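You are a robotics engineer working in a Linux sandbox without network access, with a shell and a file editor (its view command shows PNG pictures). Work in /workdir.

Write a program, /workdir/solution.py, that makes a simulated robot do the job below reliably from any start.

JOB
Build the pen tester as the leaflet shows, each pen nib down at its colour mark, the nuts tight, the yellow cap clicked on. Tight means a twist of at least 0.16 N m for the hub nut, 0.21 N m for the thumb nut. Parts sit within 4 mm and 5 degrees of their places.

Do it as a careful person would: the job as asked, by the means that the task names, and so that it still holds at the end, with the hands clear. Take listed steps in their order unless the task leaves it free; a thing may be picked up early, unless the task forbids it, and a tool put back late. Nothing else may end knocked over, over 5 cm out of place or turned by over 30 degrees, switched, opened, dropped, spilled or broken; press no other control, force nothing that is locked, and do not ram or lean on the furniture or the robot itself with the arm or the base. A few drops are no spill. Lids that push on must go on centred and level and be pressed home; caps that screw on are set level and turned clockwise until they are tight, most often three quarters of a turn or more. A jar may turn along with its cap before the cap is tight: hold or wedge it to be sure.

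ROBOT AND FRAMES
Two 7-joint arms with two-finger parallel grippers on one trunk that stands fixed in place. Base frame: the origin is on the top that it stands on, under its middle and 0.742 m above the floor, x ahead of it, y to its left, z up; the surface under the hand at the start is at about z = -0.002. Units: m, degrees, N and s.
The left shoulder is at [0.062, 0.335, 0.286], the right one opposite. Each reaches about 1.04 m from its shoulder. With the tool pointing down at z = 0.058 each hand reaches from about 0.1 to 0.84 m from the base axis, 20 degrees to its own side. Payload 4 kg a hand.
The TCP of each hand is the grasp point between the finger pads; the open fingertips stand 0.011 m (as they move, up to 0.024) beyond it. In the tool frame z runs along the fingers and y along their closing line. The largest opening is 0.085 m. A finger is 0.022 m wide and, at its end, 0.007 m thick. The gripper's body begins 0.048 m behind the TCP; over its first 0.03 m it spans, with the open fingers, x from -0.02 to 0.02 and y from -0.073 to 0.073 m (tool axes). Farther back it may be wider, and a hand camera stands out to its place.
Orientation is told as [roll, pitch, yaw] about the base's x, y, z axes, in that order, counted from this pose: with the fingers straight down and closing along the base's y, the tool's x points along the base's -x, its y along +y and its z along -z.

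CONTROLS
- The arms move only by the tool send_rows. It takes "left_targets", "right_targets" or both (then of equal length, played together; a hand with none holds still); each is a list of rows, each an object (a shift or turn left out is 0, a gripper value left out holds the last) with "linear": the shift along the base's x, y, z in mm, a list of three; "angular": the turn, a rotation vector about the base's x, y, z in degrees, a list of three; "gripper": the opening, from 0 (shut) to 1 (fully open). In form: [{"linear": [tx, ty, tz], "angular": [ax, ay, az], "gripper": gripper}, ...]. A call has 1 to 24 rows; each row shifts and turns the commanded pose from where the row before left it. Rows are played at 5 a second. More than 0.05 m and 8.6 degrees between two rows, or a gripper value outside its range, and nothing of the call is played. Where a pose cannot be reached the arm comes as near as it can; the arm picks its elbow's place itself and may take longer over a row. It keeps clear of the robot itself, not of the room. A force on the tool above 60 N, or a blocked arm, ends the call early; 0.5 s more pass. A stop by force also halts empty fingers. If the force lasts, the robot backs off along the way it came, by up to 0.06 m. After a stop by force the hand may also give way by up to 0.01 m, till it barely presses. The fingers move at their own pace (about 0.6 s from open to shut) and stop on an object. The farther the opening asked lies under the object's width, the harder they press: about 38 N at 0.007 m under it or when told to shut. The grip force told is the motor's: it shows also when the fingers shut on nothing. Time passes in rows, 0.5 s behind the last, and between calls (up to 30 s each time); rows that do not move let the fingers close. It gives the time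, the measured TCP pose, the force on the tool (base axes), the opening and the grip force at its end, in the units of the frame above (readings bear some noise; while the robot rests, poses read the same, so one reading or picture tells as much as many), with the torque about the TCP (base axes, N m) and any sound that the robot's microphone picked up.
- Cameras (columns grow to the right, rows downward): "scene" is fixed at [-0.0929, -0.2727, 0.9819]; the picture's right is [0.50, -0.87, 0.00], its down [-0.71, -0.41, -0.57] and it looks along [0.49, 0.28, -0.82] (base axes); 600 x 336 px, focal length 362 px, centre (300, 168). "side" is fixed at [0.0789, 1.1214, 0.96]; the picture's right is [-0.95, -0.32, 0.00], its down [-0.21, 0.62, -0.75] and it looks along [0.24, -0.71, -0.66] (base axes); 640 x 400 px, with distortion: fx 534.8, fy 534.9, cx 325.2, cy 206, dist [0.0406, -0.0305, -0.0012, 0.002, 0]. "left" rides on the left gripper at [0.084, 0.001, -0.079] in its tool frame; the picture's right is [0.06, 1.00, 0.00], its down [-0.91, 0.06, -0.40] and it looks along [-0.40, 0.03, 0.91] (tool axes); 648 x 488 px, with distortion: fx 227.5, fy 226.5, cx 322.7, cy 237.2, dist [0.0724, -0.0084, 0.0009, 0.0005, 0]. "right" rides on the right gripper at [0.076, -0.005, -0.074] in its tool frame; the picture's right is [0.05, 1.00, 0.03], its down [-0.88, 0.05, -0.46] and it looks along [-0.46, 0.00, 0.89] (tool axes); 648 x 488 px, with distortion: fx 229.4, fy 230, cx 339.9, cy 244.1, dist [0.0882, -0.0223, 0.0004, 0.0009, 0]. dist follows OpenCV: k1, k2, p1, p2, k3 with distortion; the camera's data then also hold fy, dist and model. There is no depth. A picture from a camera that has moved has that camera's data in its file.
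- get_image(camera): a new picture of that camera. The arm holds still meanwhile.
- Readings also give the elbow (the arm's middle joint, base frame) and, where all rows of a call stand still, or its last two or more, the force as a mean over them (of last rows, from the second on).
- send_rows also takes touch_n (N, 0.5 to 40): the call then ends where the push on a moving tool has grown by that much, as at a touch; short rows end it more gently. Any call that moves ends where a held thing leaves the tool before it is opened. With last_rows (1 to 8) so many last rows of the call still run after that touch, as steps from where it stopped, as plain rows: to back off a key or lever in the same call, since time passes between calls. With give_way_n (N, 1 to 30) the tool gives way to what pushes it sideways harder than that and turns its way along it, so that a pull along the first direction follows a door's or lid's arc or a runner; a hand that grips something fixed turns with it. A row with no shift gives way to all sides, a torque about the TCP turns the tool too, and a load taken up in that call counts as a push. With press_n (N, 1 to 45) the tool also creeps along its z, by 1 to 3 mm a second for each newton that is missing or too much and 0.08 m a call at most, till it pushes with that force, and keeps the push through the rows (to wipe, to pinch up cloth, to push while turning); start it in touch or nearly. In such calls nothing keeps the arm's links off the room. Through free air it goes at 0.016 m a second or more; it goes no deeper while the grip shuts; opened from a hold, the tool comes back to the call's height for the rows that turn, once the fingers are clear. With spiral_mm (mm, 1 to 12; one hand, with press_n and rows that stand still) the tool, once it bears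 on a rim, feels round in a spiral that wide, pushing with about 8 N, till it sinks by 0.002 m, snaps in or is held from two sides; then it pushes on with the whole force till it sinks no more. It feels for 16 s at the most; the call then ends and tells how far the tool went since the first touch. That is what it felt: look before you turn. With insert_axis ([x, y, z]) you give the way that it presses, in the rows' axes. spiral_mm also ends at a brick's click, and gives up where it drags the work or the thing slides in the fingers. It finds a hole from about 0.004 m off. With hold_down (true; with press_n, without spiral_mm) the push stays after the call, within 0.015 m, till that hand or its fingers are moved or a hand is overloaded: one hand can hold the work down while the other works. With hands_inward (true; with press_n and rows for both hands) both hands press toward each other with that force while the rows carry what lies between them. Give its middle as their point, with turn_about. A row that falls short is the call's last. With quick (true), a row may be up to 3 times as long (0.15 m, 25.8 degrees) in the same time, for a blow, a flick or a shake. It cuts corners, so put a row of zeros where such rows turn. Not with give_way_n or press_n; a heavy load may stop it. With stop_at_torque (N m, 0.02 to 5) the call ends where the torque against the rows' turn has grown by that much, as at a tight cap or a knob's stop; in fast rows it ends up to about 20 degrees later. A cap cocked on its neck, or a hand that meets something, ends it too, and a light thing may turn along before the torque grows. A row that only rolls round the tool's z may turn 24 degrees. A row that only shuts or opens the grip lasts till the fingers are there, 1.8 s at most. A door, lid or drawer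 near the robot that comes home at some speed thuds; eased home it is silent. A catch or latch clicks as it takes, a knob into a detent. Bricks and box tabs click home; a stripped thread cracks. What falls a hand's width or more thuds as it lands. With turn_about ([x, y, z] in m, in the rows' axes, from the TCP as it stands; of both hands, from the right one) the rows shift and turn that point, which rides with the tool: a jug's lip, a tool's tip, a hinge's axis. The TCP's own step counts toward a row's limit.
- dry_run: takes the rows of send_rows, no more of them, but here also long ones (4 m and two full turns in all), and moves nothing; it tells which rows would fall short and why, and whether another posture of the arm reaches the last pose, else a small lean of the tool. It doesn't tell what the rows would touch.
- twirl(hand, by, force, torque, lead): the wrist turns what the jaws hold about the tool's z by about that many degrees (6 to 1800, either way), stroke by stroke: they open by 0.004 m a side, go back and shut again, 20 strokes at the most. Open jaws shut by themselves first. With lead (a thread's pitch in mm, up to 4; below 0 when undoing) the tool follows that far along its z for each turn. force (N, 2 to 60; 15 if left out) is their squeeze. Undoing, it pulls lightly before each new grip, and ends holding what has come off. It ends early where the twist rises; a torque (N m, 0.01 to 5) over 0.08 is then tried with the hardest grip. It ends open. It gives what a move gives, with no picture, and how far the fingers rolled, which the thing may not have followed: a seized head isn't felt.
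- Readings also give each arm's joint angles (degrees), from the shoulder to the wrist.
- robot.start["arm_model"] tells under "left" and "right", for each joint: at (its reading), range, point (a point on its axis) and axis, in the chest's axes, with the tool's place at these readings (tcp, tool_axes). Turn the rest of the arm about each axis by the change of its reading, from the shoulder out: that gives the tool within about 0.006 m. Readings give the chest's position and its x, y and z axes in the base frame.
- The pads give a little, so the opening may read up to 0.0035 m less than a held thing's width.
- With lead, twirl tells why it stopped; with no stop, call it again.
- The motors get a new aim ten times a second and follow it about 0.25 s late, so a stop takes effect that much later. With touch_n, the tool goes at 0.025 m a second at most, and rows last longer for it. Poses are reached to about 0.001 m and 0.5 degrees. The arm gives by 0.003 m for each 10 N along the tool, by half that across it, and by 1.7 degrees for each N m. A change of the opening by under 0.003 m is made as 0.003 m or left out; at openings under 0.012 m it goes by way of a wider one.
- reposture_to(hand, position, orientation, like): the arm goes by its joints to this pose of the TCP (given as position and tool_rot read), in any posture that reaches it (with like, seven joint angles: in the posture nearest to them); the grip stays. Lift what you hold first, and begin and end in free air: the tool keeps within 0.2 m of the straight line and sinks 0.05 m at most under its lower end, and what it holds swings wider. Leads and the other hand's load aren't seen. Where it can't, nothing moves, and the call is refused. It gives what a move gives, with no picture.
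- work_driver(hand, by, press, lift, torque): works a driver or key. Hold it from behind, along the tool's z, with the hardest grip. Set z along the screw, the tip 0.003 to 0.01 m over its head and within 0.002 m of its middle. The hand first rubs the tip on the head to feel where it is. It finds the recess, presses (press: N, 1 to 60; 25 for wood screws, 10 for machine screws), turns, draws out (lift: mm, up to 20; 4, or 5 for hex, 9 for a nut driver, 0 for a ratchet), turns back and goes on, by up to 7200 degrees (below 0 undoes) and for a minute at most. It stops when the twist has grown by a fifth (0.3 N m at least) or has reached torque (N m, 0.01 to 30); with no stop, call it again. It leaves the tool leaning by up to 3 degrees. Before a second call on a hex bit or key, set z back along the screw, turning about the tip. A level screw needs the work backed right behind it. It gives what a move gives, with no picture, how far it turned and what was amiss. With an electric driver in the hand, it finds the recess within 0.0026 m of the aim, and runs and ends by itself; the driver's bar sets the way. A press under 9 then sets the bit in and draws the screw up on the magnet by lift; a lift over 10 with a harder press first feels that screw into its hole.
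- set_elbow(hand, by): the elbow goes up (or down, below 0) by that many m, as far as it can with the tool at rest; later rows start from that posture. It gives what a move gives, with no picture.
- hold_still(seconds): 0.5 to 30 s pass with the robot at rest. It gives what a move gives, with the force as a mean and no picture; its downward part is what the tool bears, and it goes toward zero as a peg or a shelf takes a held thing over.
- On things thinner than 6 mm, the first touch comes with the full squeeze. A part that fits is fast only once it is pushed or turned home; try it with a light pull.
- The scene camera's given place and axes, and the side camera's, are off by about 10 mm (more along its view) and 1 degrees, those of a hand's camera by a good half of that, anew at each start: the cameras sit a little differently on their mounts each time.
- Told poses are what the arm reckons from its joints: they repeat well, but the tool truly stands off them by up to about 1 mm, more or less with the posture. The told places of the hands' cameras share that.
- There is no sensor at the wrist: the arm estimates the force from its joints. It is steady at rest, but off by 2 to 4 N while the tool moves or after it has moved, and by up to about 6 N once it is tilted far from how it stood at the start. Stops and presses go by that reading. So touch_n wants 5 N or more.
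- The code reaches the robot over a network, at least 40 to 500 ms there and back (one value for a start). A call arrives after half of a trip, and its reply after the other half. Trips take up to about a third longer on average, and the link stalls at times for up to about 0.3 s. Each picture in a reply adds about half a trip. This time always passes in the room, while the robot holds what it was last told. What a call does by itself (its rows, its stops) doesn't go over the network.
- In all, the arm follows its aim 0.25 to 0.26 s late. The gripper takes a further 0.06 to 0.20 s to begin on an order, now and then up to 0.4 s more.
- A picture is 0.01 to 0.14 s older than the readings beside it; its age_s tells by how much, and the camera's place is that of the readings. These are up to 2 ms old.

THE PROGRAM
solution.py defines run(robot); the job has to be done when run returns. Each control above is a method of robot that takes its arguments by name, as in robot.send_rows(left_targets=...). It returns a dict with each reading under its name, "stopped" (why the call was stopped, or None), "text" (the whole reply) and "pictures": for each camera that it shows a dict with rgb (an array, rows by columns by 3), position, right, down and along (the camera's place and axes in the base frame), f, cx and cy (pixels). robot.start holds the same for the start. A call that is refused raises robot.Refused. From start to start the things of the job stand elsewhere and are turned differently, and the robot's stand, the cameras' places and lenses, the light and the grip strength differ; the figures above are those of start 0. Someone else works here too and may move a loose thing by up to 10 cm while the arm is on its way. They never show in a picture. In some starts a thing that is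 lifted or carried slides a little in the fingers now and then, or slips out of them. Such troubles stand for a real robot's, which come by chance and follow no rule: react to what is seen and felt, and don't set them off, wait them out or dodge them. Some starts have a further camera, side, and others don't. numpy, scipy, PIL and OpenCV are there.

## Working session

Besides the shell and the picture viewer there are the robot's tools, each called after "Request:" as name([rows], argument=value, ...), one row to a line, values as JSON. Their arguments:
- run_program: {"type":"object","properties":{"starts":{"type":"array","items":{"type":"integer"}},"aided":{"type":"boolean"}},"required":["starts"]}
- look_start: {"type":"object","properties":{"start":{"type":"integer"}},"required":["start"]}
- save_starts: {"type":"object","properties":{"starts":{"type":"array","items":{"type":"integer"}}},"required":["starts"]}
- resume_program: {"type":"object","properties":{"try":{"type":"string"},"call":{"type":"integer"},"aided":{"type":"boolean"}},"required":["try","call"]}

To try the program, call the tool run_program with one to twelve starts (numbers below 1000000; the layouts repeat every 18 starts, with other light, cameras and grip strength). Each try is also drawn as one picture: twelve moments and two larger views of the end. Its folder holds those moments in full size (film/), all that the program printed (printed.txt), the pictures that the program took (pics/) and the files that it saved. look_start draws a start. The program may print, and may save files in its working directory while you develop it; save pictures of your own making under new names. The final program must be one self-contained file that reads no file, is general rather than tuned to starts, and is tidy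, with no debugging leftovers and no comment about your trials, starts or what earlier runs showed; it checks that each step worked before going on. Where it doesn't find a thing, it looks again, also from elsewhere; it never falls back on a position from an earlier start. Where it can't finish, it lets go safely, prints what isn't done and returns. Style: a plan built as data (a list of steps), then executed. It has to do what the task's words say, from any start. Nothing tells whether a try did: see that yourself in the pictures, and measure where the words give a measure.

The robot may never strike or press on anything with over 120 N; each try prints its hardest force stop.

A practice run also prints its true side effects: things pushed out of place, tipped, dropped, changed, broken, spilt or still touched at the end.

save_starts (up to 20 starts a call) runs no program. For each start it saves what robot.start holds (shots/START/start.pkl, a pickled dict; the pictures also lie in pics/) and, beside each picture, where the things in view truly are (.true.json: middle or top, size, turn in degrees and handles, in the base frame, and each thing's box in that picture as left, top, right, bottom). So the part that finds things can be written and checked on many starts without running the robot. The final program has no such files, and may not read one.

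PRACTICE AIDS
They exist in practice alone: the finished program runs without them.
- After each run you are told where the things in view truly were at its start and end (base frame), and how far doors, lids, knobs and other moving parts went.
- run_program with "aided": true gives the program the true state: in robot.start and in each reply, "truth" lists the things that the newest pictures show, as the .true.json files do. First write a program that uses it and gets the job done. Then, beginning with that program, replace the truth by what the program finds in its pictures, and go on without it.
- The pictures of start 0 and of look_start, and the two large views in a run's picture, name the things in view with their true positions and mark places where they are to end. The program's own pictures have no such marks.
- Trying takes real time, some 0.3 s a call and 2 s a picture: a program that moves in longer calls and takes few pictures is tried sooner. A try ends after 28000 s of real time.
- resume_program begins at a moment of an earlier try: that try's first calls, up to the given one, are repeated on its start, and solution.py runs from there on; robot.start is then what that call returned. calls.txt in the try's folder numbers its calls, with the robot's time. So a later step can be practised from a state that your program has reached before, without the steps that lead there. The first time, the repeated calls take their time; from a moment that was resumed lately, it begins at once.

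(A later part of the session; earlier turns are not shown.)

```bash
cd /workdir && ls && ls runs | tail -12 && wc -l src/*.py && cat cl.sh && cat ep.py | head -40
```

```text
after.py
cache
cap.py
cl.sh
ed.py
elb.py
ep.py
exp
fake.py
fin.py
gr.py
lib.py
lv.py
mk.sh
mont.py
o1.txt
o2.txt
p1.py
p2.py
p3.py
p4.py
p5.py
p6.py
pens.py
pics
res.py
runs
shots
show.py
slips.py
sm.py
solution.py
src
start0
t.py
t2.py
t20.py
t21.py
t22.py
t23.py
t24.py
t25.py
t26.py
t27.py
t28.py
t3.py
t4.py
t5.py
t6.py
t7.py
t8.py
tmp.py
tq.py
tr.py
tri0.py
view
yaw.py
021_start78
021_start79
021_start87
021_start89
022_start60
022_start69
022_start71
022_start90
022_start91
022_start92
022_start93
022_start95
    84 src/00_head.py
   176 src/10_geometry.py
   281 src/20_vision.py
   245 src/30_arm.py
   292 src/35_part.py
   185 src/40_bench.py
   151 src/45_search.py
   147 src/50_crew.py
   222 src/55_handling.py
   249 src/60_builder.py
    41 src/70_plan.py
    97 src/dev.py
  2170 total
#!/bin/bash
# cl.sh run from to : compact calls
awk -v a=$2 -v b=$3 '/^  #/{n=substr($1,2)+0} n>=a&&n<=b' runs/$1/log.txt | grep -v " pic " | sed -E "s/ +/ /g; s/, / /g; s/stopped in row/STOP/; s/\((left|right) hand\): //; s/ t[0-9.]+ / /; s/\[0\.? 0\.? 0\.?\] //" | cut -c1-${4:-230}
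"""belief vs truth at each pick of a dropped part"""
from lib import *
import re
for d in sys.argv[1:]:
    R=Run(d); print('##',d); last=None
    L=open(R.d+'/log.txt').read().split('\n'); n=0; line=''; show=False
    def truth(kind,n,p):
        T=[t for i in R.ns if n-45<i<=n+4 for t in R.log[i][2].get('truth') or [] if NAME.get(t['name'],t['name'])==kind]
        if not T: return '?'
        t=min(T[::-1][:12],key=lambda t:np.linalg.norm(np.array(t['centre'][:2])-p[:2])); return f"{t['tilt']}"
    for l in L:
        if l.startswith('  #'): n=int(l.split()[0][1:])
        elif l.startswith('====='):
            if ' try 0' in l:
                if show: print(line)
                name=(re.findall(r"'([^']*)'",l)+[''])[1]; kind='pen' if 'pen' in name else name; line=name+':'; show=False
        elif 'FORCED' in l: line+=f' DROP@{n}'; show=True
        elif l.startswith('   cand') and l.endswith('True True'):
            m=re.search(r'(0\.\d+) \[(.*)\] (\d+)',l); s=f" see{m[3]}({m[1][1:]})"
            if not line.endswith(s) and line.count('see')<9: line+=s
        elif l.startswith('   MOVE'):
            m=re.findall(r'\[([^\]]*)\] (\d+)',l); p=np.array(m[0][0].split(),float); line+=f' @{n} {m[0][1]}[T{truth(kind,n,p)}]>{m[1][1]}'
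        elif ': the' in l or ': no' in l:
            if 'slipped' not in l and not line.endswith(l[-14:]): line+=' !'+l[-14:]
    if show: print(line)
```

```bash
cd /workdir && cat src/60_builder.py src/70_plan.py
```

```text
# ---------------------------------------------------------------------------
# The steps of the job
# ---------------------------------------------------------------------------

class Builder(Handler):
    """Each step ends with a check and raises Setback if it did not work."""

    def survey(self):
        """Find the bench, the base and all the parts."""
        views = self.look_round(np.array([0.29, 0.17, 0.51]) + 0.01 * self.variety(3))
        bench = self.bench = Bench(views)
        self.headroom, close = 0.16, []
        views += self.tour(bench.free_cells(), 0.33)
        for x, y, _ in sorted(PINS.values()):
            close += self.tour(bench.at(x, y, 0.1)[None], 0.17, close)
        calibrate(views + close)
        bench.measure_base(close)
        print('   base0', bench.origin, bearing(bench.axes[:, 0]), bench.scale)  # DEV
        bench.measure_base(close, self.feel_base())
        print('   base', bench.origin, bearing(bench.axes[:, 0]), bench.scale, bench.level, [arm.camera_fix for arm in self.arms])  # DEV
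        bench.missing = [Part(step.part, bench.scale, bench.origin) for step in PLAN if step.action == "fit"]
        find_parts(bench, views + close, False)
        self.search(views + close, [(0, 0.33), (np.inf, 0.3), (np.inf, 0.24)])

    def feel_base(self):
        """The height of the base's top, from a touch with the closed fingertips."""
        poses = np.concatenate([pose_for(self.bench.at(x, 0, 0.012), tip_depth(0) * UP, np.arange(0, 360, 15))
                                for x in (-0.05, 0.05)])
        gaps = np.array([self.gaps(arm, poses, hand_balls(0), self.bench.solids()) for arm in self.arms])
        arm = self.send_either(shifted(poses, 0.17 * UP), np.where(gaps > 0.01, 0, np.inf), 0.0)
        above = arm.pose
        arm.line(shifted(above, -0.17 * UP), 0.025)
        arm.line(shifted(above, -0.186 * UP), 0.004, touch_n=6)
        arm.press(6)
        height = arm.position[2] - tip_depth(0)
        arm.glide(above, 0.025)
        if abs(height - self.bench.origin[2]) > 0.006:
            raise Setback("the base was not felt where it was seen")
        return height

    def search(self, views, rounds):
        """Look for the missing parts in rounds of (how far about their last places, from what distance)."""
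        bench = self.bench
        tester = Grid(bench.origin, BASE_SIZE[:2] / 2, 0.03, bench.axes).cells(bench.origin[2] + 0.025)
        for reach, distance in itertools.takewhile(lambda _: bench.missing, rounds):
            self.headroom = max(part.height for part in bench.missing) + 0.01
            cells = np.concatenate([bench.free_cells(), tester.reshape(-1, 3)])
            away = np.min([np.linalg.norm((cells - part.top)[:, :2], axis=1) for part in bench.missing], 0)
            for _ in range(1 if reach == np.inf else 2):
                views += self.tour(cells[away < reach], distance, views)
            for doubtful in find_parts(bench, views, True)[:len(bench.missing) + 2]:
                if any(part.name == doubtful.name for part in bench.missing):
                    print('   DOUBT', doubtful.name)  # DEV
                    close = self.tour(doubtful.middle[None], 0.17, views)
                    close += self.tour(doubtful.middle[None], 0.17, views + close)
                    find_parts(bench, close, True, 0.75 * SURE if (reach, distance) == rounds[-1] else SURE)
                    views += close
        self.headroom = 0.0
        bench.loose = [self.right_way_round(part) if part.lies and len(part.blind_bore) else part for part in bench.loose]

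    def right_way_round(self, part):
        """Look at both ends of a lying part to see which one has the bore."""
        views = []
        for side in (-1, 1):
            with contextlib.suppress(Setback):
                views.append(self.look_at(part.middle, 0.17, UP + 1.2 * side * part.axes[:, 2]))
        return part.flipped() if part.reversed_in(views) else part

    def empty_hands(self):
        """Put down what a hand still holds, or note that it has been dropped."""
        for arm in self.arms:
            if arm.held and arm.spans(arm.held.width):
                self.set_aside(arm)
            elif arm.held:
                self.bench.missing.append(arm.to_room(arm.held))
                arm.let_go(arm.held.width)

    def fit(self, name, place):
        """Bring a part to its place on the tester."""
        bench, mouth = self.bench, self.bench.mouth(place)
        seat = Part(name, bench.scale, [*mouth.top[:2], bench.origin[2]], bench.axes)
        seat = bench.seat = seat.moved((seat.shape.seat * bench.scale + seat.shape.proud) * UP)
        for _ in range(9):
            if any(part.name == name for part in bench.missing):
                self.search([], [(0.1, 0.24), (0.25, 0.28), (np.inf, 0.33), (np.inf, 0.27)])
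            if any(part.name == name for part in bench.missing):
                raise Impasse(f"the {name} was not found")
            parts = sorted((part for part in bench.loose if part.name == name),
                           key=lambda part: bench.base().distance(part.middle))
            if any(bench.accept(part, place) for part in parts):
                return
            move = next(filter(None, (self.next_move(part, seat) for part in parts)), None)
            if not move and parts[0].lies:
                self.roll_clear(parts[0])
                continue
            if not move:
                raise Impasse(f"no hand can get at the {name}")
            print('   MOVE', move.arm.hand, move.start.hand_poses(move.grip)[move.first], round(move.start.lean), move.goal.hand_poses(move.grip)[move.last], round(move.goal.lean))  # DEV
            self.pick(move)
            placed = self.put(move.arm, move.goal, move.last, mouth if move.goal is seat else None)
            bench.loose.append(placed)
            if move.goal is seat:
                seen = self.look_after(move.arm, placed, 0.0035 + seat.shape.sway, 0.004 + seat.shape.proud)
                if not seen:
                    bench.lose(placed)
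                    raise Setback(f"the {name} does not sit at its place")
                bench.loose[-1] = seen
        raise Setback(f"the {name} did not get to its place")

    def look_after(self, arm, part, reach, rise):
        """The part that the hand has just left, as it is seen from two sides; None if it is not there."""
        views = [arm.picture()]
        with contextlib.suppress(Setback):
            views.append(self.peek(arm, arm.pose, part))
        return self.locate(part, views, reach, rise)

    def over(self, part, wanted):
        """Bring a hand over a fitted part, with room to twist by up to `wanted` degrees.

        Returns the hand, the part as it is seen from there and the yaws that the hand can go through.
        """
        held, twists, options = part.by_sides(0), np.arange(-120.0, 121.0, 10.0), []
        for arm in self.arms:
            yaws = bearing(part.top - SHOULDER[arm.hand]) + 180 + twists
            poses = pose_for(part.top, held.top, yaws)
            strain = self.strain(arm, part, poses, held.width)
            widest = 1.7 * elbow_room(arm.hand, poses, self.room()) / ELBOW_STRAY
            options += [(strain[a:b + 1].max() + 10 * max(1, wanted / (yaws[b] - yaws[a])) + 2 * (arm is not self.active)
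                         + abs(wrap((yaws[a] + yaws[b]) / 2 - arm.pose[3])) / 200, arm, yaws[a:b + 1])
                        for a, b in itertools.combinations(range(len(yaws)), 2) if yaws[b] - yaws[a] < widest]
        cost, arm, yaws = min(options, key=lambda option: option[0])
        if cost == np.inf:
            raise Setback(f"no hand can get at the {part.name}")
        self.use(arm)
        view = self.peek(arm, pose_for(part.top + APPROACH * UP, held.top, yaws.mean()), part, 2 * part.radius + PLAY)
        part = self.locate(part, [view], 0.003) or part
        self.travel(arm, [pose_for(part.top + APPROACH * UP, held.top, yaws.mean())])
        arm.raise_elbow(self.room(), 0.02)
        return arm, self.locate(part, [view, arm.picture()], 0.002, part.shape.proud) or part, yaws

    def check_home(self, arm, part, place):
        """Look whether a nut or the cap has gone all the way down."""
        home = part.moved((self.bench.at(0, 0, part.shape.seat) - part.top) * UP)
        seen = self.look_after(arm, home, 0.002, part.shape.proud + 0.001)
        if seen and abs(seen.top[2] - home.top[2]) < 0.0035:
            self.bench.built[place, part.kind] = home
        else:
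            raise Setback(f"the {part.name} is not all the way down")

    def click(self, name, place):
        """Press on the cap with the closed fingertips, harder and harder till it is heard or felt to snap."""
        def snapped():
            return any("snap" in sound for either in self.arms for sound in either.heard)

        arm, cap, yaws = self.over(self.bench.built[place, name], 10)
        above, heights = arm.pose, []
        arm.set_opening(0.0)
        arm.line(pose_for(cap.top - 0.002 * UP, [0, 0, tip_depth(0)], yaws.mean()), 0.004, touch_n=6)
        for force in (6, 18, 27, 36, 45):
            arm.press(force)
            heights.append(arm.position[2])
            if snapped():
                break
        arm.glide(above)
        arm.set_opening(2 * cap.radius + PLAY)
        print('   cap', (1000 * (np.array(heights) - heights[0])).round(1))  # DEV
        if not snapped() and np.ptp(heights) < 0.0012 and self.tries < 2:
            raise Setback("the cap did not click")
        self.check_home(arm, cap, place)

    def tighten(self, name, place):
        """Run a nut down its thread stroke by stroke, then twist it till it resists well over the asked torque."""
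        arm, nut, yaws = self.over(self.bench.built[place, name], 240)
        width, yaw = 2 * nut.radius, yaws.mean()
        if not arm.line(pose_for(nut.top, nut.by_sides(0).top, yaw), 0.005, touch_n=10):
            arm.line(shifted(arm.pose, 0.002 * UP))
        lowest = arm.pose[2] + self.bench.at(0, 0, nut.shape.seat)[2] - nut.top[2]

        def twist(to, pitch=0.0):
            nonlocal yaw
            end = [*nut.top[:2], max(lowest, arm.pose[2] + pitch * (to - yaw) / 360), to, 0]
            poses, yaw = np.linspace([*arm.pose[:3], yaw, 0], end, math.ceil(abs(to - yaw) / 10 - 0.01) + 1), to
            if not arm.play(poses[1:]):
                raise Setback(f"the hand was stopped while it turned the {name}")

        def holds_fast():
            """Whether the torque gets high, or the nut stands while its corners work the hardest grip apart."""
            arm.set_opening(0.0)
            torques, openings = [0.0, 0.0], [arm.opening]
            while yaw > max(yaws[0], yaws[-1] - 60) and sorted(torques)[-2] < AMPLE_TORQUE:
                twist(yaw - 3)
                torques.append(arm.read("moment")[2])
                openings.append(arm.opening)
            return sorted(torques)[-2] >= (TIGHT_TORQUE[name] if np.ptp(openings) > 0.00045 else AMPLE_TORQUE)

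        try:
            for _ in range(math.ceil((3 + (arm.pose[2] - lowest) / THREAD_PITCH) * 360 / np.ptp(yaws))):
                twist(yaws[-1])
                arm.set_opening(width - 0.0045)
                if not arm.spans(width):
                    raise Setback(f"the fingers did not get hold of the {name}")
                if arm.pose[2] < lowest + 0.0002 and holds_fast():
                    break
                twist(yaws[0], pitch=THREAD_PITCH)
                arm.set_opening(width + 0.008)
            else:
                raise Setback(f"the {name} did not get tight")
        finally:
            arm.let_go(width)
        self.check_home(arm, nut, place)

    def read_marks(self):
        """Read from the side of the bridge which hole is marked for which pen."""
        bench, bridge = self.bench, self.bench.built["spindle", "bridge"]
        holes = [Part("hole", bench.scale, bridge.top + x * bench.scale * bridge.axes[:, 0]) for x, _ in BRIDGE_HOLES[1:4]]
        front = -bridge.radius * bridge.axes[:, 1] - bridge.height / 2 * UP
        patch = np.array(list(itertools.product(np.linspace(-0.006, 0.006, 5), [0], (-0.002, 0, 0.002)))) @ bridge.axes.T
        side = UP - 1.3 * bridge.axes[:, 1] + 0.1 * self.variety(3)
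        view = self.look_at(bridge.top + front, 0.17, side)
        shares = np.array([[(colour_is(view.tones(hole.top + front + patch), colour)
                             & view.shows(hole.top + front + patch)).mean() for hole in holes] for colour in PEN_COLOURS])
        order = max(itertools.permutations(range(3)), key=lambda order: shares[range(3), order].sum())
        print('   marks', shares.round(2).tolist(), [view.tones(hole.top + front + patch).mean(0).round(2) for hole in holes])  # DEV
        if (shares[range(3), order] > 0.25).sum() < 2:
            raise Setback("the colour marks could not be read")
        bench.places.update({f"{colour} mark": holes[n] for colour, n in zip(PEN_COLOURS, order)})

    def withdraw(self):
        """Take both hands away from the work."""
        if self.active:
            self.use(self.other(self.active))

    def carry_out(self, step):
        """Try a step till its check passes. False if it never does."""
        impasses, self.dead_ends = 0, []
        for self.tries in range(12):
            try:
                print('=====', step, 'try', self.tries, 'call', REC.n)  # DEV
                if checkpoint(self, step): return True  # DEV
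                self.empty_hands()
                getattr(self, step.action)(*filter(None, step[1:]))
                return True
            except (Setback, ValueError, IndexError, cv2.error) as setback:
                print(f"{describe(step)}: {setback}")
                tell(f"#{REC.n} {describe(step)}: {setback}", setback)  # DEV
                impasses += isinstance(setback, Impasse)
                if impasses == 2:
                    break
        return False
# ---------------------------------------------------------------------------
# The plan, in the leaflet's order
# ---------------------------------------------------------------------------

Step = namedtuple("Step", "action part place", defaults=(None, None))
STUDS = ("left stud", "right stud")
PLAN = [
    Step("survey"),
    Step("fit", "bearing", "spindle"),
    Step("fit", "wheel", "shaft"),
    Step("fit", "plate", "spindle"),
    Step("fit", "cap", "shaft"),
    Step("click", "cap", "shaft"),
    Step("fit", "hub nut", "spindle"),
    Step("tighten", "hub nut", "spindle"),
    *(Step("fit", "pillar", stud) for stud in STUDS),
    Step("fit", "bridge", "spindle"),
    *(Step(action, "thumb nut", stud) for stud in STUDS for action in ("fit", "tighten")),
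    Step("read_marks"),
    *(Step("fit", "bush", f"{colour} mark") for colour in PEN_COLOURS),
    *(Step("fit", f"{colour} pen", f"{colour} mark") for colour in PEN_COLOURS),
    *(Step("fit", "weight", f"{colour} mark") for colour in PEN_COLOURS),
    Step("withdraw"),
]


def describe(step):
    return " ".join(filter(None, (step.action.replace("_", " "), step.part, step.place and f"at the {step.place}")))


def run(robot):
    builder = Builder(robot)
    builder, first = restore(builder)  # DEV
    for number, step in enumerate(PLAN):
        if number < first: continue  # DEV
        if not builder.carry_out(step):
            builder.carry_out(PLAN[-1])
            print("Not done: " + "; ".join(map(describe, PLAN[number:-1] or [step])))
            return
    print("The pen tester is built.")
    tell("BUILT")  # DEV
```

```bash
cd /workdir && grep -n "=====" runs/022_start95/log.txt | tail -8; ./cl.sh 022_start95 470 480 200 | tail -40; grep -n "thumb nut" runs/022_start95/log.txt | head -30 | cut -c1-200
```

```text
441:===== Step(action='fit', part='pillar', place='left stud') try 0 call 326
470:===== Step(action='fit', part='pillar', place='right stud') try 0 call 345
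500:===== Step(action='fit', part='bridge', place='spindle') try 0 call 365
535:===== Step(action='fit', part='thumb nut', place='left stud') try 0 call 390
567:===== Step(action='tighten', part='thumb nut', place='left stud') try 0 call 412
637:===== Step(action='fit', part='thumb nut', place='right stud') try 0 call 478
640:===== Step(action='fit', part='thumb nut', place='right stud') try 1 call 478
643:===== Step(action='withdraw', part=None, place=None) try 0 call 478
 #470 r 1 [0.0] -> [0.2961 0.2168 0.1524] [-0.1 0.0 6.6] F[0.3 1.0 0.1] M-0.21 w0.03 g40.4 q[53 50 -30 65 24 72 105] 
 #471 r 1 -> [0.2959 0.2167 0.1524] [-0.1 0.0 4.5] F[-0.1 0.8 0.4] M0.25 w0.03 g40.7 q[53 50 -30 65 24 71 103] 
 #472 r 1 -> [0.2959 0.2167 0.1524] [-0.1 0.0 1.9] F[0.0 0.0 -0.6] M0.46 w0.03 g40.9 q[53 50 -29 65 23 71 101] 
 #473 r 1 -> [0.2958 0.2167 0.1524] [-0.1 0.0 -1.0] F[0.0 0.1 0.7] M0.53 w0.0304 g41.1 q[54 49 -28 65 22 71 98] 
 #474 r 1 [40.7] -> [0.2961 0.2166 0.1522] [-0.1 0.0 -2.3] F[0.0 0.6 0.3] M-0.04 w0.0412 g0.1 q[54 49 -28 65 22 71 97] 
 #475 r 5 [ 0. 0. 40.] -> [0.296 0.2162 0.1931] [0.0 0.0 -2.3] F[0.9 -0.9 -1.5] M-0.04 w0.0412 g0.0 q[54 47 -29 61 21 77 98] 
 #477 r 5 [79.9 -3.2 5. ] -> [0.376 0.2129 0.197] [-0.1 0.2 -2.3] F[0.8 0.8 -1.5] M-0.13 w0.0412 g0.1 q[49 52 -28 50 22 82 107] 
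 locate thumb nut [-0.5 0.4 -0.4] 0.49
===== Step(action='fit' part='thumb nut' place='right stud') try 0 call 478
 move total inf
fit thumb nut at the right stud: no hand can get at the thumb nut
===== Step(action='fit' part='thumb nut' place='right stud') try 1 call 478
 move total inf
fit thumb nut at the right stud: no hand can get at the thumb nut
===== Step(action='withdraw' part=None place=None) try 0 call 478
 #479 r reposture_to -> [0.3759 0.2126 0.1977] [-0.1 -0.1 -2.1] F[-0.3 0.0 -1.7] M-0.14 w0.0412 g0.0 q[60 49 1 51 0 80 118] 
 #480 r 22 [ 130.4 -578.4 82. ] -> [0.5056 -0.3658 0.2807] [0.1 0.3 -75.1] F[1.1 0.1 -1.2] M-0.12 w0.0412 g0.1 q[10 21 21 87 -8 74 117] 
157:   cand thumb nut 0.37 [ 0.5383 -0.2109  0.0061] 0 True True
162:   cand thumb nut 0.35 [ 0.0434 -0.0929  0.0062] 0 True False
163:   cand thumb nut 0.34 [ 0.0391 -0.1028  0.0061] 0 True False
165:   cand thumb nut 0.33 [ 0.455  -0.0283  0.0061] 0 True True
166:   cand thumb nut 0.32 [ 0.0426 -0.093   0.0061] 0 True False
167:   cand thumb nut 0.32 [ 0.045  -0.1054  0.0061] 0 True False
168:   cand thumb nut 0.32 [ 0.4545 -0.0283  0.0061] 0 True False
178:   cand thumb nut 0.25 [ 0.0481 -0.0849  0.0061] 0 True False
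180:   cand thumb nut 0.33 [ 0.455  -0.0283  0.0061] 0 True True
181:   cand thumb nut 0.32 [ 0.4545 -0.0283  0.0061] 0 True False
182:   cand thumb nut 0.28 [ 0.0929 -0.3772  0.0142] 90 True True
535:===== Step(action='fit', part='thumb nut', place='left stud') try 0 call 390
544:   locate thumb nut [ 0.8 -0.9 -0. ] 0.47
547:   locate thumb nut [0.1 0.  0. ] 0.38
566:   locate thumb nut [-0.2  0.1  1.6] 0.44
567:===== Step(action='tighten', part='thumb nut', place='left stud') try 0 call 412
571:   locate thumb nut [ 0.  -0.2  0. ] 0.54
575:   locate thumb nut [0.3 0.  0.9] 0.5
636:   locate thumb nut [-0.5  0.4 -0.4] 0.49
637:===== Step(action='fit', part='thumb nut', place='right stud') try 0 call 478
639:fit thumb nut at the right stud: no hand can get at the thumb nut
640:===== Step(action='fit', part='thumb nut', place='right stud') try 1 call 478
642:fit thumb nut at the right stud: no hand can get at the thumb nut
648:Not done: fit thumb nut at the right stud; tighten thumb nut at the right stud; read marks; fit bush at the green mark; fit bush at the blue mark; fit bush at the red mark; fit green pen at the gr
```

```bash
cd /workdir && cat src/55_handling.py
```

```text
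# ---------------------------------------------------------------------------
# Picking parts up and putting them down
# ---------------------------------------------------------------------------

# A part goes from `start` to `goal` in one grip; `first` and `last` number the hand's poses there.
Move = namedtuple("Move", "arm grip start first goal last")


class Handler(Crew):
    """The crew at work on single parts."""

    move = None

    def strain(self, arm, part, poses, width):
        """How awkward it is to grip or release the part at each pose; infinite where it cannot be done."""
        stations = np.array([poses, backed(poses, APPROACH / 2), backed(poses, APPROACH),
                             shifted(poses, self.bench.rise(part) * UP)])
        slack = posture(arm.hand, stations)[3].min(0)
        tips = poses[:, 2] - np.abs(tool_axes(poses)[:, 2]) @ [PAD, 0, tip_depth(width)]
        able = (slack > 0) & (np.abs(poses[:, 4] - 15) < 61) & (tips > part.lowest + 0.0012)
        strain = np.full(len(poses), np.inf)
        if able.any():
            centres, radii = arm_balls(arm.hand, stations[:, able].reshape(-1, 5), hand_balls(width + PLAY))
            fingers, solids = radii < 0.007, [*self.room(part), waiting_arm(self.other(arm).hand)]
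            floor = part.lowest + 0.0015 if part.fallen else part.top[2] - part.shape.grip * part.scale
            higher = [solid for solid in solids if solid.ceiling > floor]
            gaps = np.minimum(clearance(centres[:, fingers], radii[fingers] - 0.0008, higher, 0.02) * 2,
                              clearance(centres[:, ~fingers], radii[~fingers], solids + part.solids(), 0.04))
            gaps = gaps.reshape(len(stations), -1).min(0)
            shut = hand_balls(width)
            centres, radii = arm_balls(arm.hand, poses[able], shut[shut[:, 3] < 0.007])
            strain[able] = np.where((gaps > 0.002) & (clearance(centres, radii, higher, 0.001) > -0.0004),
                                    0.08 / np.maximum(gaps, 0.002) + 30 / (slack[able] + 3)
                                    + 0.3 * np.abs(poses[able, 4]), np.inf)
        for dead_end in self.dead_ends:
            strain += 40 * (np.abs(wrap(poses - dead_end)) < [0.05, 0.05, 0.2, 25, 15]).all(1)
        return strain

    def strains(self, part, grips):
        """For each grip, the strain on each arm at each of its poses."""
        strains = []
        for width, alike in itertools.groupby(grips, lambda grip: grip.width):
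            poses = [part.hand_poses(grip) for grip in alike]
            strain = np.array([self.strain(arm, part, np.concatenate(poses), width) for arm in self.arms])
            strains += np.split(strain, np.cumsum([len(some) for some in poses])[:-1], axis=1)
        return strains

    def next_move(self, part, seat):
        """The first move of the easiest way to the seat, which may lead over the table for a new grip."""
        starts = [part, part.flipped()] if part.reversible and part.lies else [part]
        cost, move = self.easiest_way(starts, [seat])
        if cost > 60:
            leans = [lean for lean in part.leans(part.fallen or part.kind == "pen") if lean < 180]
            cost, move = self.easiest_way(starts, [seat, *self.bench.rests(part, leans, (part.top + seat.top) / 2)])
        print('   move total', round(cost, 1))  # DEV
        return move

    def easiest_way(self, starts, goals):
        """The cost and the first move of the best way from one of the starts to the first goal, by the others."""
        grips = goals[0].grips()
        looseness = np.array([(1000 * max(0.0, 0.008 - grip.bite())) ** 2 for grip in grips])
        strains = [self.strains(stop, grips) for stop in (*goals, *starts)]
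        for strain, grip in zip(strains[0], grips):
            strain[:, 180 - grip.lean > 2400 * grip.shape.grip] = np.inf
        least = np.array([[strain.min(1, initial=np.inf) for strain in row] for row in strains])
        hops = (least[:, None] + least[:len(goals)] + looseness[:, None]
                + [20 + 2 * (arm is not self.active) for arm in self.arms])
        to_go = np.array([0.0] + [np.inf] * (len(goals) - 1))
        for _ in range(3):
            to_go = np.minimum(to_go, (hops[:len(goals)].min((2, 3)) + to_go).min(1))
        totals = hops[len(goals):] + to_go[:, None, None] + self.variety(hops.shape[1:])
        if totals.min() == np.inf:
            return np.inf, None
        start, goal, way, hand = np.unravel_index(totals.argmin(), totals.shape)
        arm, grip = self.arms[hand], grips[way]
        taking, leaving = starts[start].hand_poses(grip)[:, None], goals[goal].hand_poses(grip)
        cost = strains[len(goals) + start][way][hand, :, None] + strains[goal][way][hand]
        cost += 0.3 * (effort(arm.hand, arm.pose, taking) + effort(arm.hand, taking, leaving)) + self.variety(cost.shape)
        first, last = np.unravel_index(cost.argmin(), cost.shape)
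        return totals.min(), Move(arm, grip, starts[start], first, goals[goal], last)

    def locate(self, part, views, reach, rise=0.0, least=0.22):
        """The part as close pictures show it, up to `reach` aside and `rise` higher or lower; None if they don't."""
        solids, turn = self.bench.solids(part), 0.05 * (part.lies or part.kind == "bridge")
        seen = part.nudged(views, (reach, reach, rise), solids=solids)
        seen = seen.fitted(views, [0.001, 0.001, rise / 4, 0, 0, turn], solids=solids, reaches=(2, 1.5, 1))
        print('   locate', part.name, (1000 * (seen.top - part.top)).round(1), round(seen.likeness(views, solids), 2))  # DEV
        NOTES.append(('locate', REC.n, part, seen, [v.n for v in views]))  # DEV
        return seen if seen.likeness(views, solids) > least else None

    def pick(self, move):
        arm, grip, bench, self.move = move.arm, move.grip, self.bench, move
        self.use(arm)
        above = backed(move.start.hand_poses(grip)[move.first], APPROACH)
        views = [self.peek(arm, above, move.start, grip.width + PLAY)]
        part = self.locate(move.start, views, 0.005)
        if part:
            bench.take(move.start)
            bench.loose.append(part)
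            self.travel(arm, [backed(part.hand_poses(grip)[move.first], APPROACH)])
            views.append(arm.picture())
        still = part and self.locate(part, views[1:], 0.002, least=0.11)
        if not still or np.linalg.norm(np.cross(still.middle - part.middle, unit(views[1].eye - part.middle))) > 0.003:
            bench.lose(part or move.start)
            raise Setback(f"the {grip.name} is no longer where it was")
        if part.reversed_in(views):
            bench.loose[-1] = part.flipped()
            raise Setback(f"the {part.name} is the other way round")
        arm.line(part.hand_poses(grip)[move.first], 0.005, touch_n=10)
        if np.linalg.norm(arm.to_tool(part).middle - grip.middle) < 0.004:
            arm.set_opening(0.0)
        if not arm.spans(grip.width):
            bench.lose(part)
            self.dead_ends.append(arm.pose)
            arm.let_go(grip.width)
            raise Setback(f"the fingers did not get hold of the {part.name}")
        bench.take(part)
        arm.held = arm.to_tool(part).moved([0, -arm.to_tool(part).middle[1], 0])
        if not arm.line(shifted(arm.pose, bench.rise(part) * UP), 0.01):
            raise Setback(f"the {part.name} did not come up")

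    def roll_clear(self, part):
        """Roll a lying part away from what it rests against, with a stroke of the closed fingertips over its back."""
        solids, length, options = self.bench.solids(part), part.sections[0][2], []
        away = max(heading(part.yaw + np.array([-90, 90])),
                   key=lambda way: clearance(part.core() + 0.025 * way, np.zeros(len(part.core())),
                                             [solid for solid in solids if solid.ceiling > part.lowest + 0.003]))
        for arm, turn, off, lead in itertools.product(self.arms, (0, 180), (0, -0.3, 0.3), np.linspace(-0.006, 0.006, 13)):
            crest = part.below((0.55 + off) * length) + part.radius * UP
            first = pose_for(crest + lead * away, tip_depth(0) * UP, bearing(away) + turn)
            stroke = np.array([shifted(first, share * 2 * (PAD - 0.002 - lead) * away + height * UP)
                               for share, height in ((0, APPROACH), (0, 0), (1, 0), (1, APPROACH))])
            gap = self.gaps(arm, stroke, hand_balls(0), solids).min()
            if gap > 0.0003:
                options.append((lead + 0.01 * abs(off) - 1.2 * min(gap, 0.002) - 0.01 * gap, arm, stroke))
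        if not options:
            raise Impasse(f"no hand can get at the {part.name}")
        _, arm, stroke = min(options, key=lambda option: option[0])
        self.use(arm)
        self.travel(arm, stroke[:1], 0.0)
        arm.line(shifted(stroke[1], -0.003 * UP), 0.003, touch_n=6)
        arm.press(5)
        arm.line(shifted(arm.pose, (stroke[2] - stroke[1])[:3]), 0.002, press_n=5)
        arm.resync()
        arm.glide(stroke[3], 0.005)
        rolled = part.moved((stroke[2] - stroke[1])[:3] / 2)
        self.bench.lose(part)
        seen = self.locate(rolled, [self.peek(arm, arm.pose, rolled, 2 * part.radius + PLAY)], 0.008)
        if seen:
            self.bench.missing.pop()
            self.bench.loose.append(seen)

    def follow_grip(self, arm, view):
        """Take note of how the held part has moved in the fingers."""
        part = arm.to_room(arm.held)
        NOTES.append(('grip', REC.n, part, part, [view.n]))  # DEV
        if part.sunk(view): print('   SLID', round(1000 * part.sunk(view), 1))  # DEV
        part = part.moved(-part.sunk(view) * UP)
        arm.held = arm.to_tool(part.swung(view) if part.kind == "pen" else part)
        print('   grip', true_slide(arm))  # DEV

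    def put(self, arm, goal, number, mouth=None):
        """Lower the held part to the goal, centred on the mouth that it goes onto or into, and leave it."""
        def pose(height, aside=0.0):
            return shifted(goal.hand_poses(arm.held)[number], height * UP + aside)

        def short():
            return arm.to_room(arm.held).middle[2] - goal.middle[2]

        def lower(height, aside=0.0):
            near = pose(rise - 0.009, aside)
            arm.glide(pose(rise - 0.007, aside), 0.004)
            arm.play(np.concatenate([straight(arm.pose, near, 0.002), straight(near, pose(height, aside), 0.004)]),
                     touch_n=8)
            print('   short', round(1000 * short(), 1))  # DEV

        rise = self.bench.rise(goal)
        if mouth:
            view = self.peek(arm, pose(rise), mouth)
            goal = goal.moved((self.locate(mouth, [view], 0.003 + mouth.shape.sway) or mouth).top - mouth.top)
            self.follow_grip(arm, view)
        self.travel(arm, [pose(rise)])
        self.follow_grip(arm, arm.picture())
        if mouth and mouth.shape.sway:
            # Rubbing round on a pen would turn the plate under it, so the part is dabbed on.
            for shift in (0.0, *(0.0015 * heading(np.array([0, 180, 90, 270])))):
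                lower(0.001, shift)
                if short() < 0.006:
                    break
                arm.glide(pose(rise, shift))
        else:
            lower(-0.002)
            if mouth and short() > np.clip((rise - HOVER) / 2, 0.0015, 0.004):
                arm.press(10, spiral_mm=4)
                print('   short', round(1000 * short(), 1))  # DEV
        if mouth and short() > np.clip((rise - HOVER) / 2, 0.0035, 0.008):
            arm.line(pose(short()))
            arm.glide(pose(rise + 0.005), 0.005)
            raise Setback(f"the {goal.name} did not go down to its place")
        if mouth and mouth.shape.sway:
            goal = self.set_upright(arm, goal)
        arm.let_go(arm.held.width)
        return goal

    def set_upright(self, arm, weight):
        """Draw the held weight, and with it the leaning pen that it sits on, over the middle of the pen's hole."""
        back = min(((place.top - weight.top) * [1, 1, 0] for place in self.bench.places.values()), key=np.linalg.norm)
        back = unit(back) * min(np.linalg.norm(back), 0.003)
        print('   back', (1000 * back).round(1))  # DEV
        arm.line(shifted(arm.pose, back), 0.001)
        return weight.moved(back)

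    def set_aside(self, arm):
        """Put the held part down on the table, or else back where it was taken."""
        part = arm.to_room(arm.held)
        arm.line(shifted(arm.pose, self.bench.rise(part) * UP), 0.01)
        options = [(1e9, self.move.start, self.move.first)]
        for rest in self.bench.rests(part, part.leans(self.move.start.fallen), part.middle):
            strain = self.strain(arm, rest, rest.hand_poses(arm.held), arm.held.width)
            options += [(cost + 20 * np.linalg.norm(rest.top - part.top), rest, n) for n, cost in enumerate(strain)]
        _, rest, number = min(options, key=lambda option: option[0])
        self.bench.loose.append(self.put(arm, rest, number))
```

```bash
cd /workdir && sed -n 140,186p runs/022_start95/log.txt | grep -v "^  #" | cut -c1-140; sed -n 535,548p runs/022_start95/log.txt | cut -c1-160; cat t25.py; python3 t25.py 022_start95 478 "thumb nut" 2>&1 | tail -20 | cut -c1-200; ls runs/022_start95
```

```text
   cand bridge 0.64 [ 0.1974 -0.2638  0.0052] 0 True True
   cand pillar 0.62 [ 0.4122 -0.3327  0.0377] 0 True True
   cand hub nut 0.58 [ 0.3095 -0.3926  0.0062] 0 True True
   cand blue pen 0.55 [0.3986 0.3569 0.0754] 0 True True
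   cand weight 0.52 [0.1279 0.2175 0.0113] 0 True True
   cand weight 0.49 [0.222  0.5536 0.0114] 0 True True
   cand pillar 0.46 [ 0.4654 -0.1766  0.0378] 0 True True
   cand red pen 0.46 [0.3932 0.4138 0.0752] 0 True True
   cand cap 0.45 [ 0.2667 -0.2165  0.0072] 0 True True
   cand wheel 0.44 [0.4472 0.0293 0.0124] 0 False False
   cand bearing 0.42 [ 0.3622 -0.1279  0.0051] 0 True True
   cand bush 0.41 [0.447  0.0291 0.0165] 0 False False
   cand plate 0.41 [ 0.0444 -0.0983  0.0114] 0 False False
   cand wheel 0.4 [0.4505 0.0313 0.0124] 0 False False
   cand weight 0.39 [0.2218 0.5534 0.0112] 0 True False
   cand weight 0.37 [ 0.3274 -0.2352  0.0113] 0 True True
   cand green pen 0.37 [0.3884 0.4696 0.0754] 0 True True
   cand thumb nut 0.37 [ 0.5383 -0.2109  0.0061] 0 True True
   cand bush 0.37 [ 0.0489 -0.0947  0.0165] 0 False False
   cand bush 0.36 [0.1529 0.1453 0.0164] 0 False False
   cand weight 0.36 [0.128  0.2167 0.0113] 0 False False
   cand weight 0.35 [ 0.3273 -0.2343  0.0111] 0 False False
   cand thumb nut 0.35 [ 0.0434 -0.0929  0.0062] 0 True False
   cand thumb nut 0.34 [ 0.0391 -0.1028  0.0061] 0 True False
   cand bush 0.34 [-0.0002  0.459   0.0165] 0 False False
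   cand thumb nut 0.33 [ 0.455  -0.0283  0.0061] 0 True True
   cand thumb nut 0.32 [ 0.0426 -0.093   0.0061] 0 True False
   cand thumb nut 0.32 [ 0.045  -0.1054  0.0061] 0 True False
   cand thumb nut 0.32 [ 0.4545 -0.0283  0.0061] 0 True False
   cand cap 0.3 [ 0.2656 -0.2159  0.0072] 0 False False
   cand bearing 0.29 [0.2436 0.4284 0.0051] 0 False False
   cand bush 0.29 [ 0.0507 -0.0986  0.0165] 0 False False
   cand bearing 0.28 [ 0.0362 -0.1013  0.0051] 0 False False
   cand plate 0.27 [0.4465 0.0292 0.0113] 0 False False
   cand bush 0.27 [0.2467 0.411  0.0165] 0 False False
   cand bridge 0.26 [ 0.2023 -0.3138  0.0051] 0 False False
   cand pillar 0.26 [0.4525 0.0274 0.0378] 0 False False
   cand plate 0.25 [0.4517 0.0318 0.0113] 0 False False
   cand thumb nut 0.25 [ 0.0481 -0.0849  0.0061] 0 True False
   cand bush 0.26 [ 0.0405 -0.0991  0.0165] 180 False False
   cand thumb nut 0.33 [ 0.455  -0.0283  0.0061] 0 True True
   cand thumb nut 0.32 [ 0.4545 -0.0283  0.0061] 0 True False
   cand thumb nut 0.28 [ 0.0929 -0.3772  0.0142] 90 True True
===== Step(action='fit', part='bearing', place='spindle') try 0 call 129
   move total 28.4
   MOVE left [ 0.3622 -0.1279  0.0244 80.      0.    ] 0 [ 0.3073  0.0879  0.0607 55.1816  0.    ] 0
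===== Step(action='fit', part='thumb nut', place='left stud') try 0 call 390
   move total 27.9
   MOVE right [  0.5383  -0.2109   0.0261 -50.       0.    ] 0 [  0.2955   0.217    0.1602 -44.8184   0.    ] 0
  #391 t877.4 l 11 [ 24.9 226.8  94.5]   -> [0.3242, 0.3949, 0.3699] [0.1, 0.0, 143.2] F[0.4, -1.8, 0.2] M0.04 w0.056 g0.0 q[-7, -6, 6, 100, 1, 86, 50] 
  #392 t880.7 l 9 [-200.1  177.4    0. ]   -> [0.1257, 0.5718, 0.3707] [0.1, 0.2, -155.5] F[-0.5, -0.6, 0.3] M0.0 w0.056 g0.2 q[-32, -12, 34, 104, 6, 86, 40] 
  #393 t884.2 l reposture_to    -> [0.1241, 0.5713, 0.3695] [-0.3, 0.1, -155.5] F[-1.0, -0.9, 0.7] M0.11 w0.056 g0.1 q[-70, -9, 4, 103, 1, 86, 50] 
  #394 t888.0 r 13 [235.4   9.    0. ] [44.7]  -> [0.3618, -0.5613, 0.3697] [0.2, 0.0, -106.7] F[0.4, -0.1, -2.1] M-0.13 w0.0445 g0.1 q[-48, 10, -13, 85, 2, 86,
  #395 t893.9 r 22 [ 227.9  289.2 -298.6] [44.7]  -> [0.5884, -0.2737, 0.0715] [-0.3, 0.0, -50.1] F[1.1, -0.2, -0.8] M-0.09 w0.0445 g0.1 q[-9, 48, -26, 86, 25, 
  #396 pic right
   locate thumb nut [ 0.8 -0.9 -0. ] 0.47
  #397 t896.3 r 6 [-49.3  61.9  -5.4]   -> [0.5388, -0.2114, 0.0667] [0.2, 0.0, -50.1] F[1.3, 0.6, -1.8] M0.01 w0.0445 g0.0 q[-2, 44, -26, 95, 25, 47, 95] 
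  #398 pic right
   locate thumb nut [0.1 0.  0. ] 0.38
  #399 t899.1 r 8 [  0.   0. -40.]  {'touch_n': 10} -> [0.5392, -0.2113, 0.0264] [0.2, 0.1, -50.1] F[1.1, 0.4, -0.8] M-0.12 w0.0445 g0.0 q[-1, 48, -24, 96, 27, 
from lib import *
d,n,name=sys.argv[1:4]
R=Run(d); b=R.state(int(n)); B=b.bench; b.dead_ends=[]
p=[p for p in B.loose if p.name==name][0]; S=b.room(p)
print(p.middle,p.radius,[(i,round(float(s.distance(p.middle))*1000,1)) for i,s in enumerate(S) if s.distance(p.middle)<0.06],(p.middle-B.origin)@B.axes,BASE_SIZE*B.scale/2, bearing(B.axes[:,0]))
G=p.grips(); st=b.strains(p,[g for g,_ in G])
o=sorted((float(s.min()),round(g.lean),off,np.unravel_index(s.argmin(),s.shape)[0],p.hand_poses(g)[s.min(0).argmin()][3:].round().tolist()) for s,(g,off) in zip(st,G) if s.size and np.isfinite(s.min()))
print(len(o),[(round(x[0]),x[2],b.arms[x[3]].hand,x[4]) for x in o[:8]])
[ 0.0929 -0.3772  0.0142] 0.015350919957265709 [(22, 5.6), (23, 10.2), (24, 50.9), (53, 15.3)] [ 0.4439 -0.2554 -0.021 ] [0.1549 0.103  0.0182] -84.81839875152288
Traceback (most recent call last):
  File "/workdir/t25.py", line 6, in <module>
    G=p.grips(); st=b.strains(p,[g for g,_ in G])
                                       ^^^
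TypeError: cannot unpack non-iterable Part object
calls.txt
ckpt.pkl
film
film.png
log.pkl
log.txt
notes.pkl
pics
printed.txt
solution.py
```

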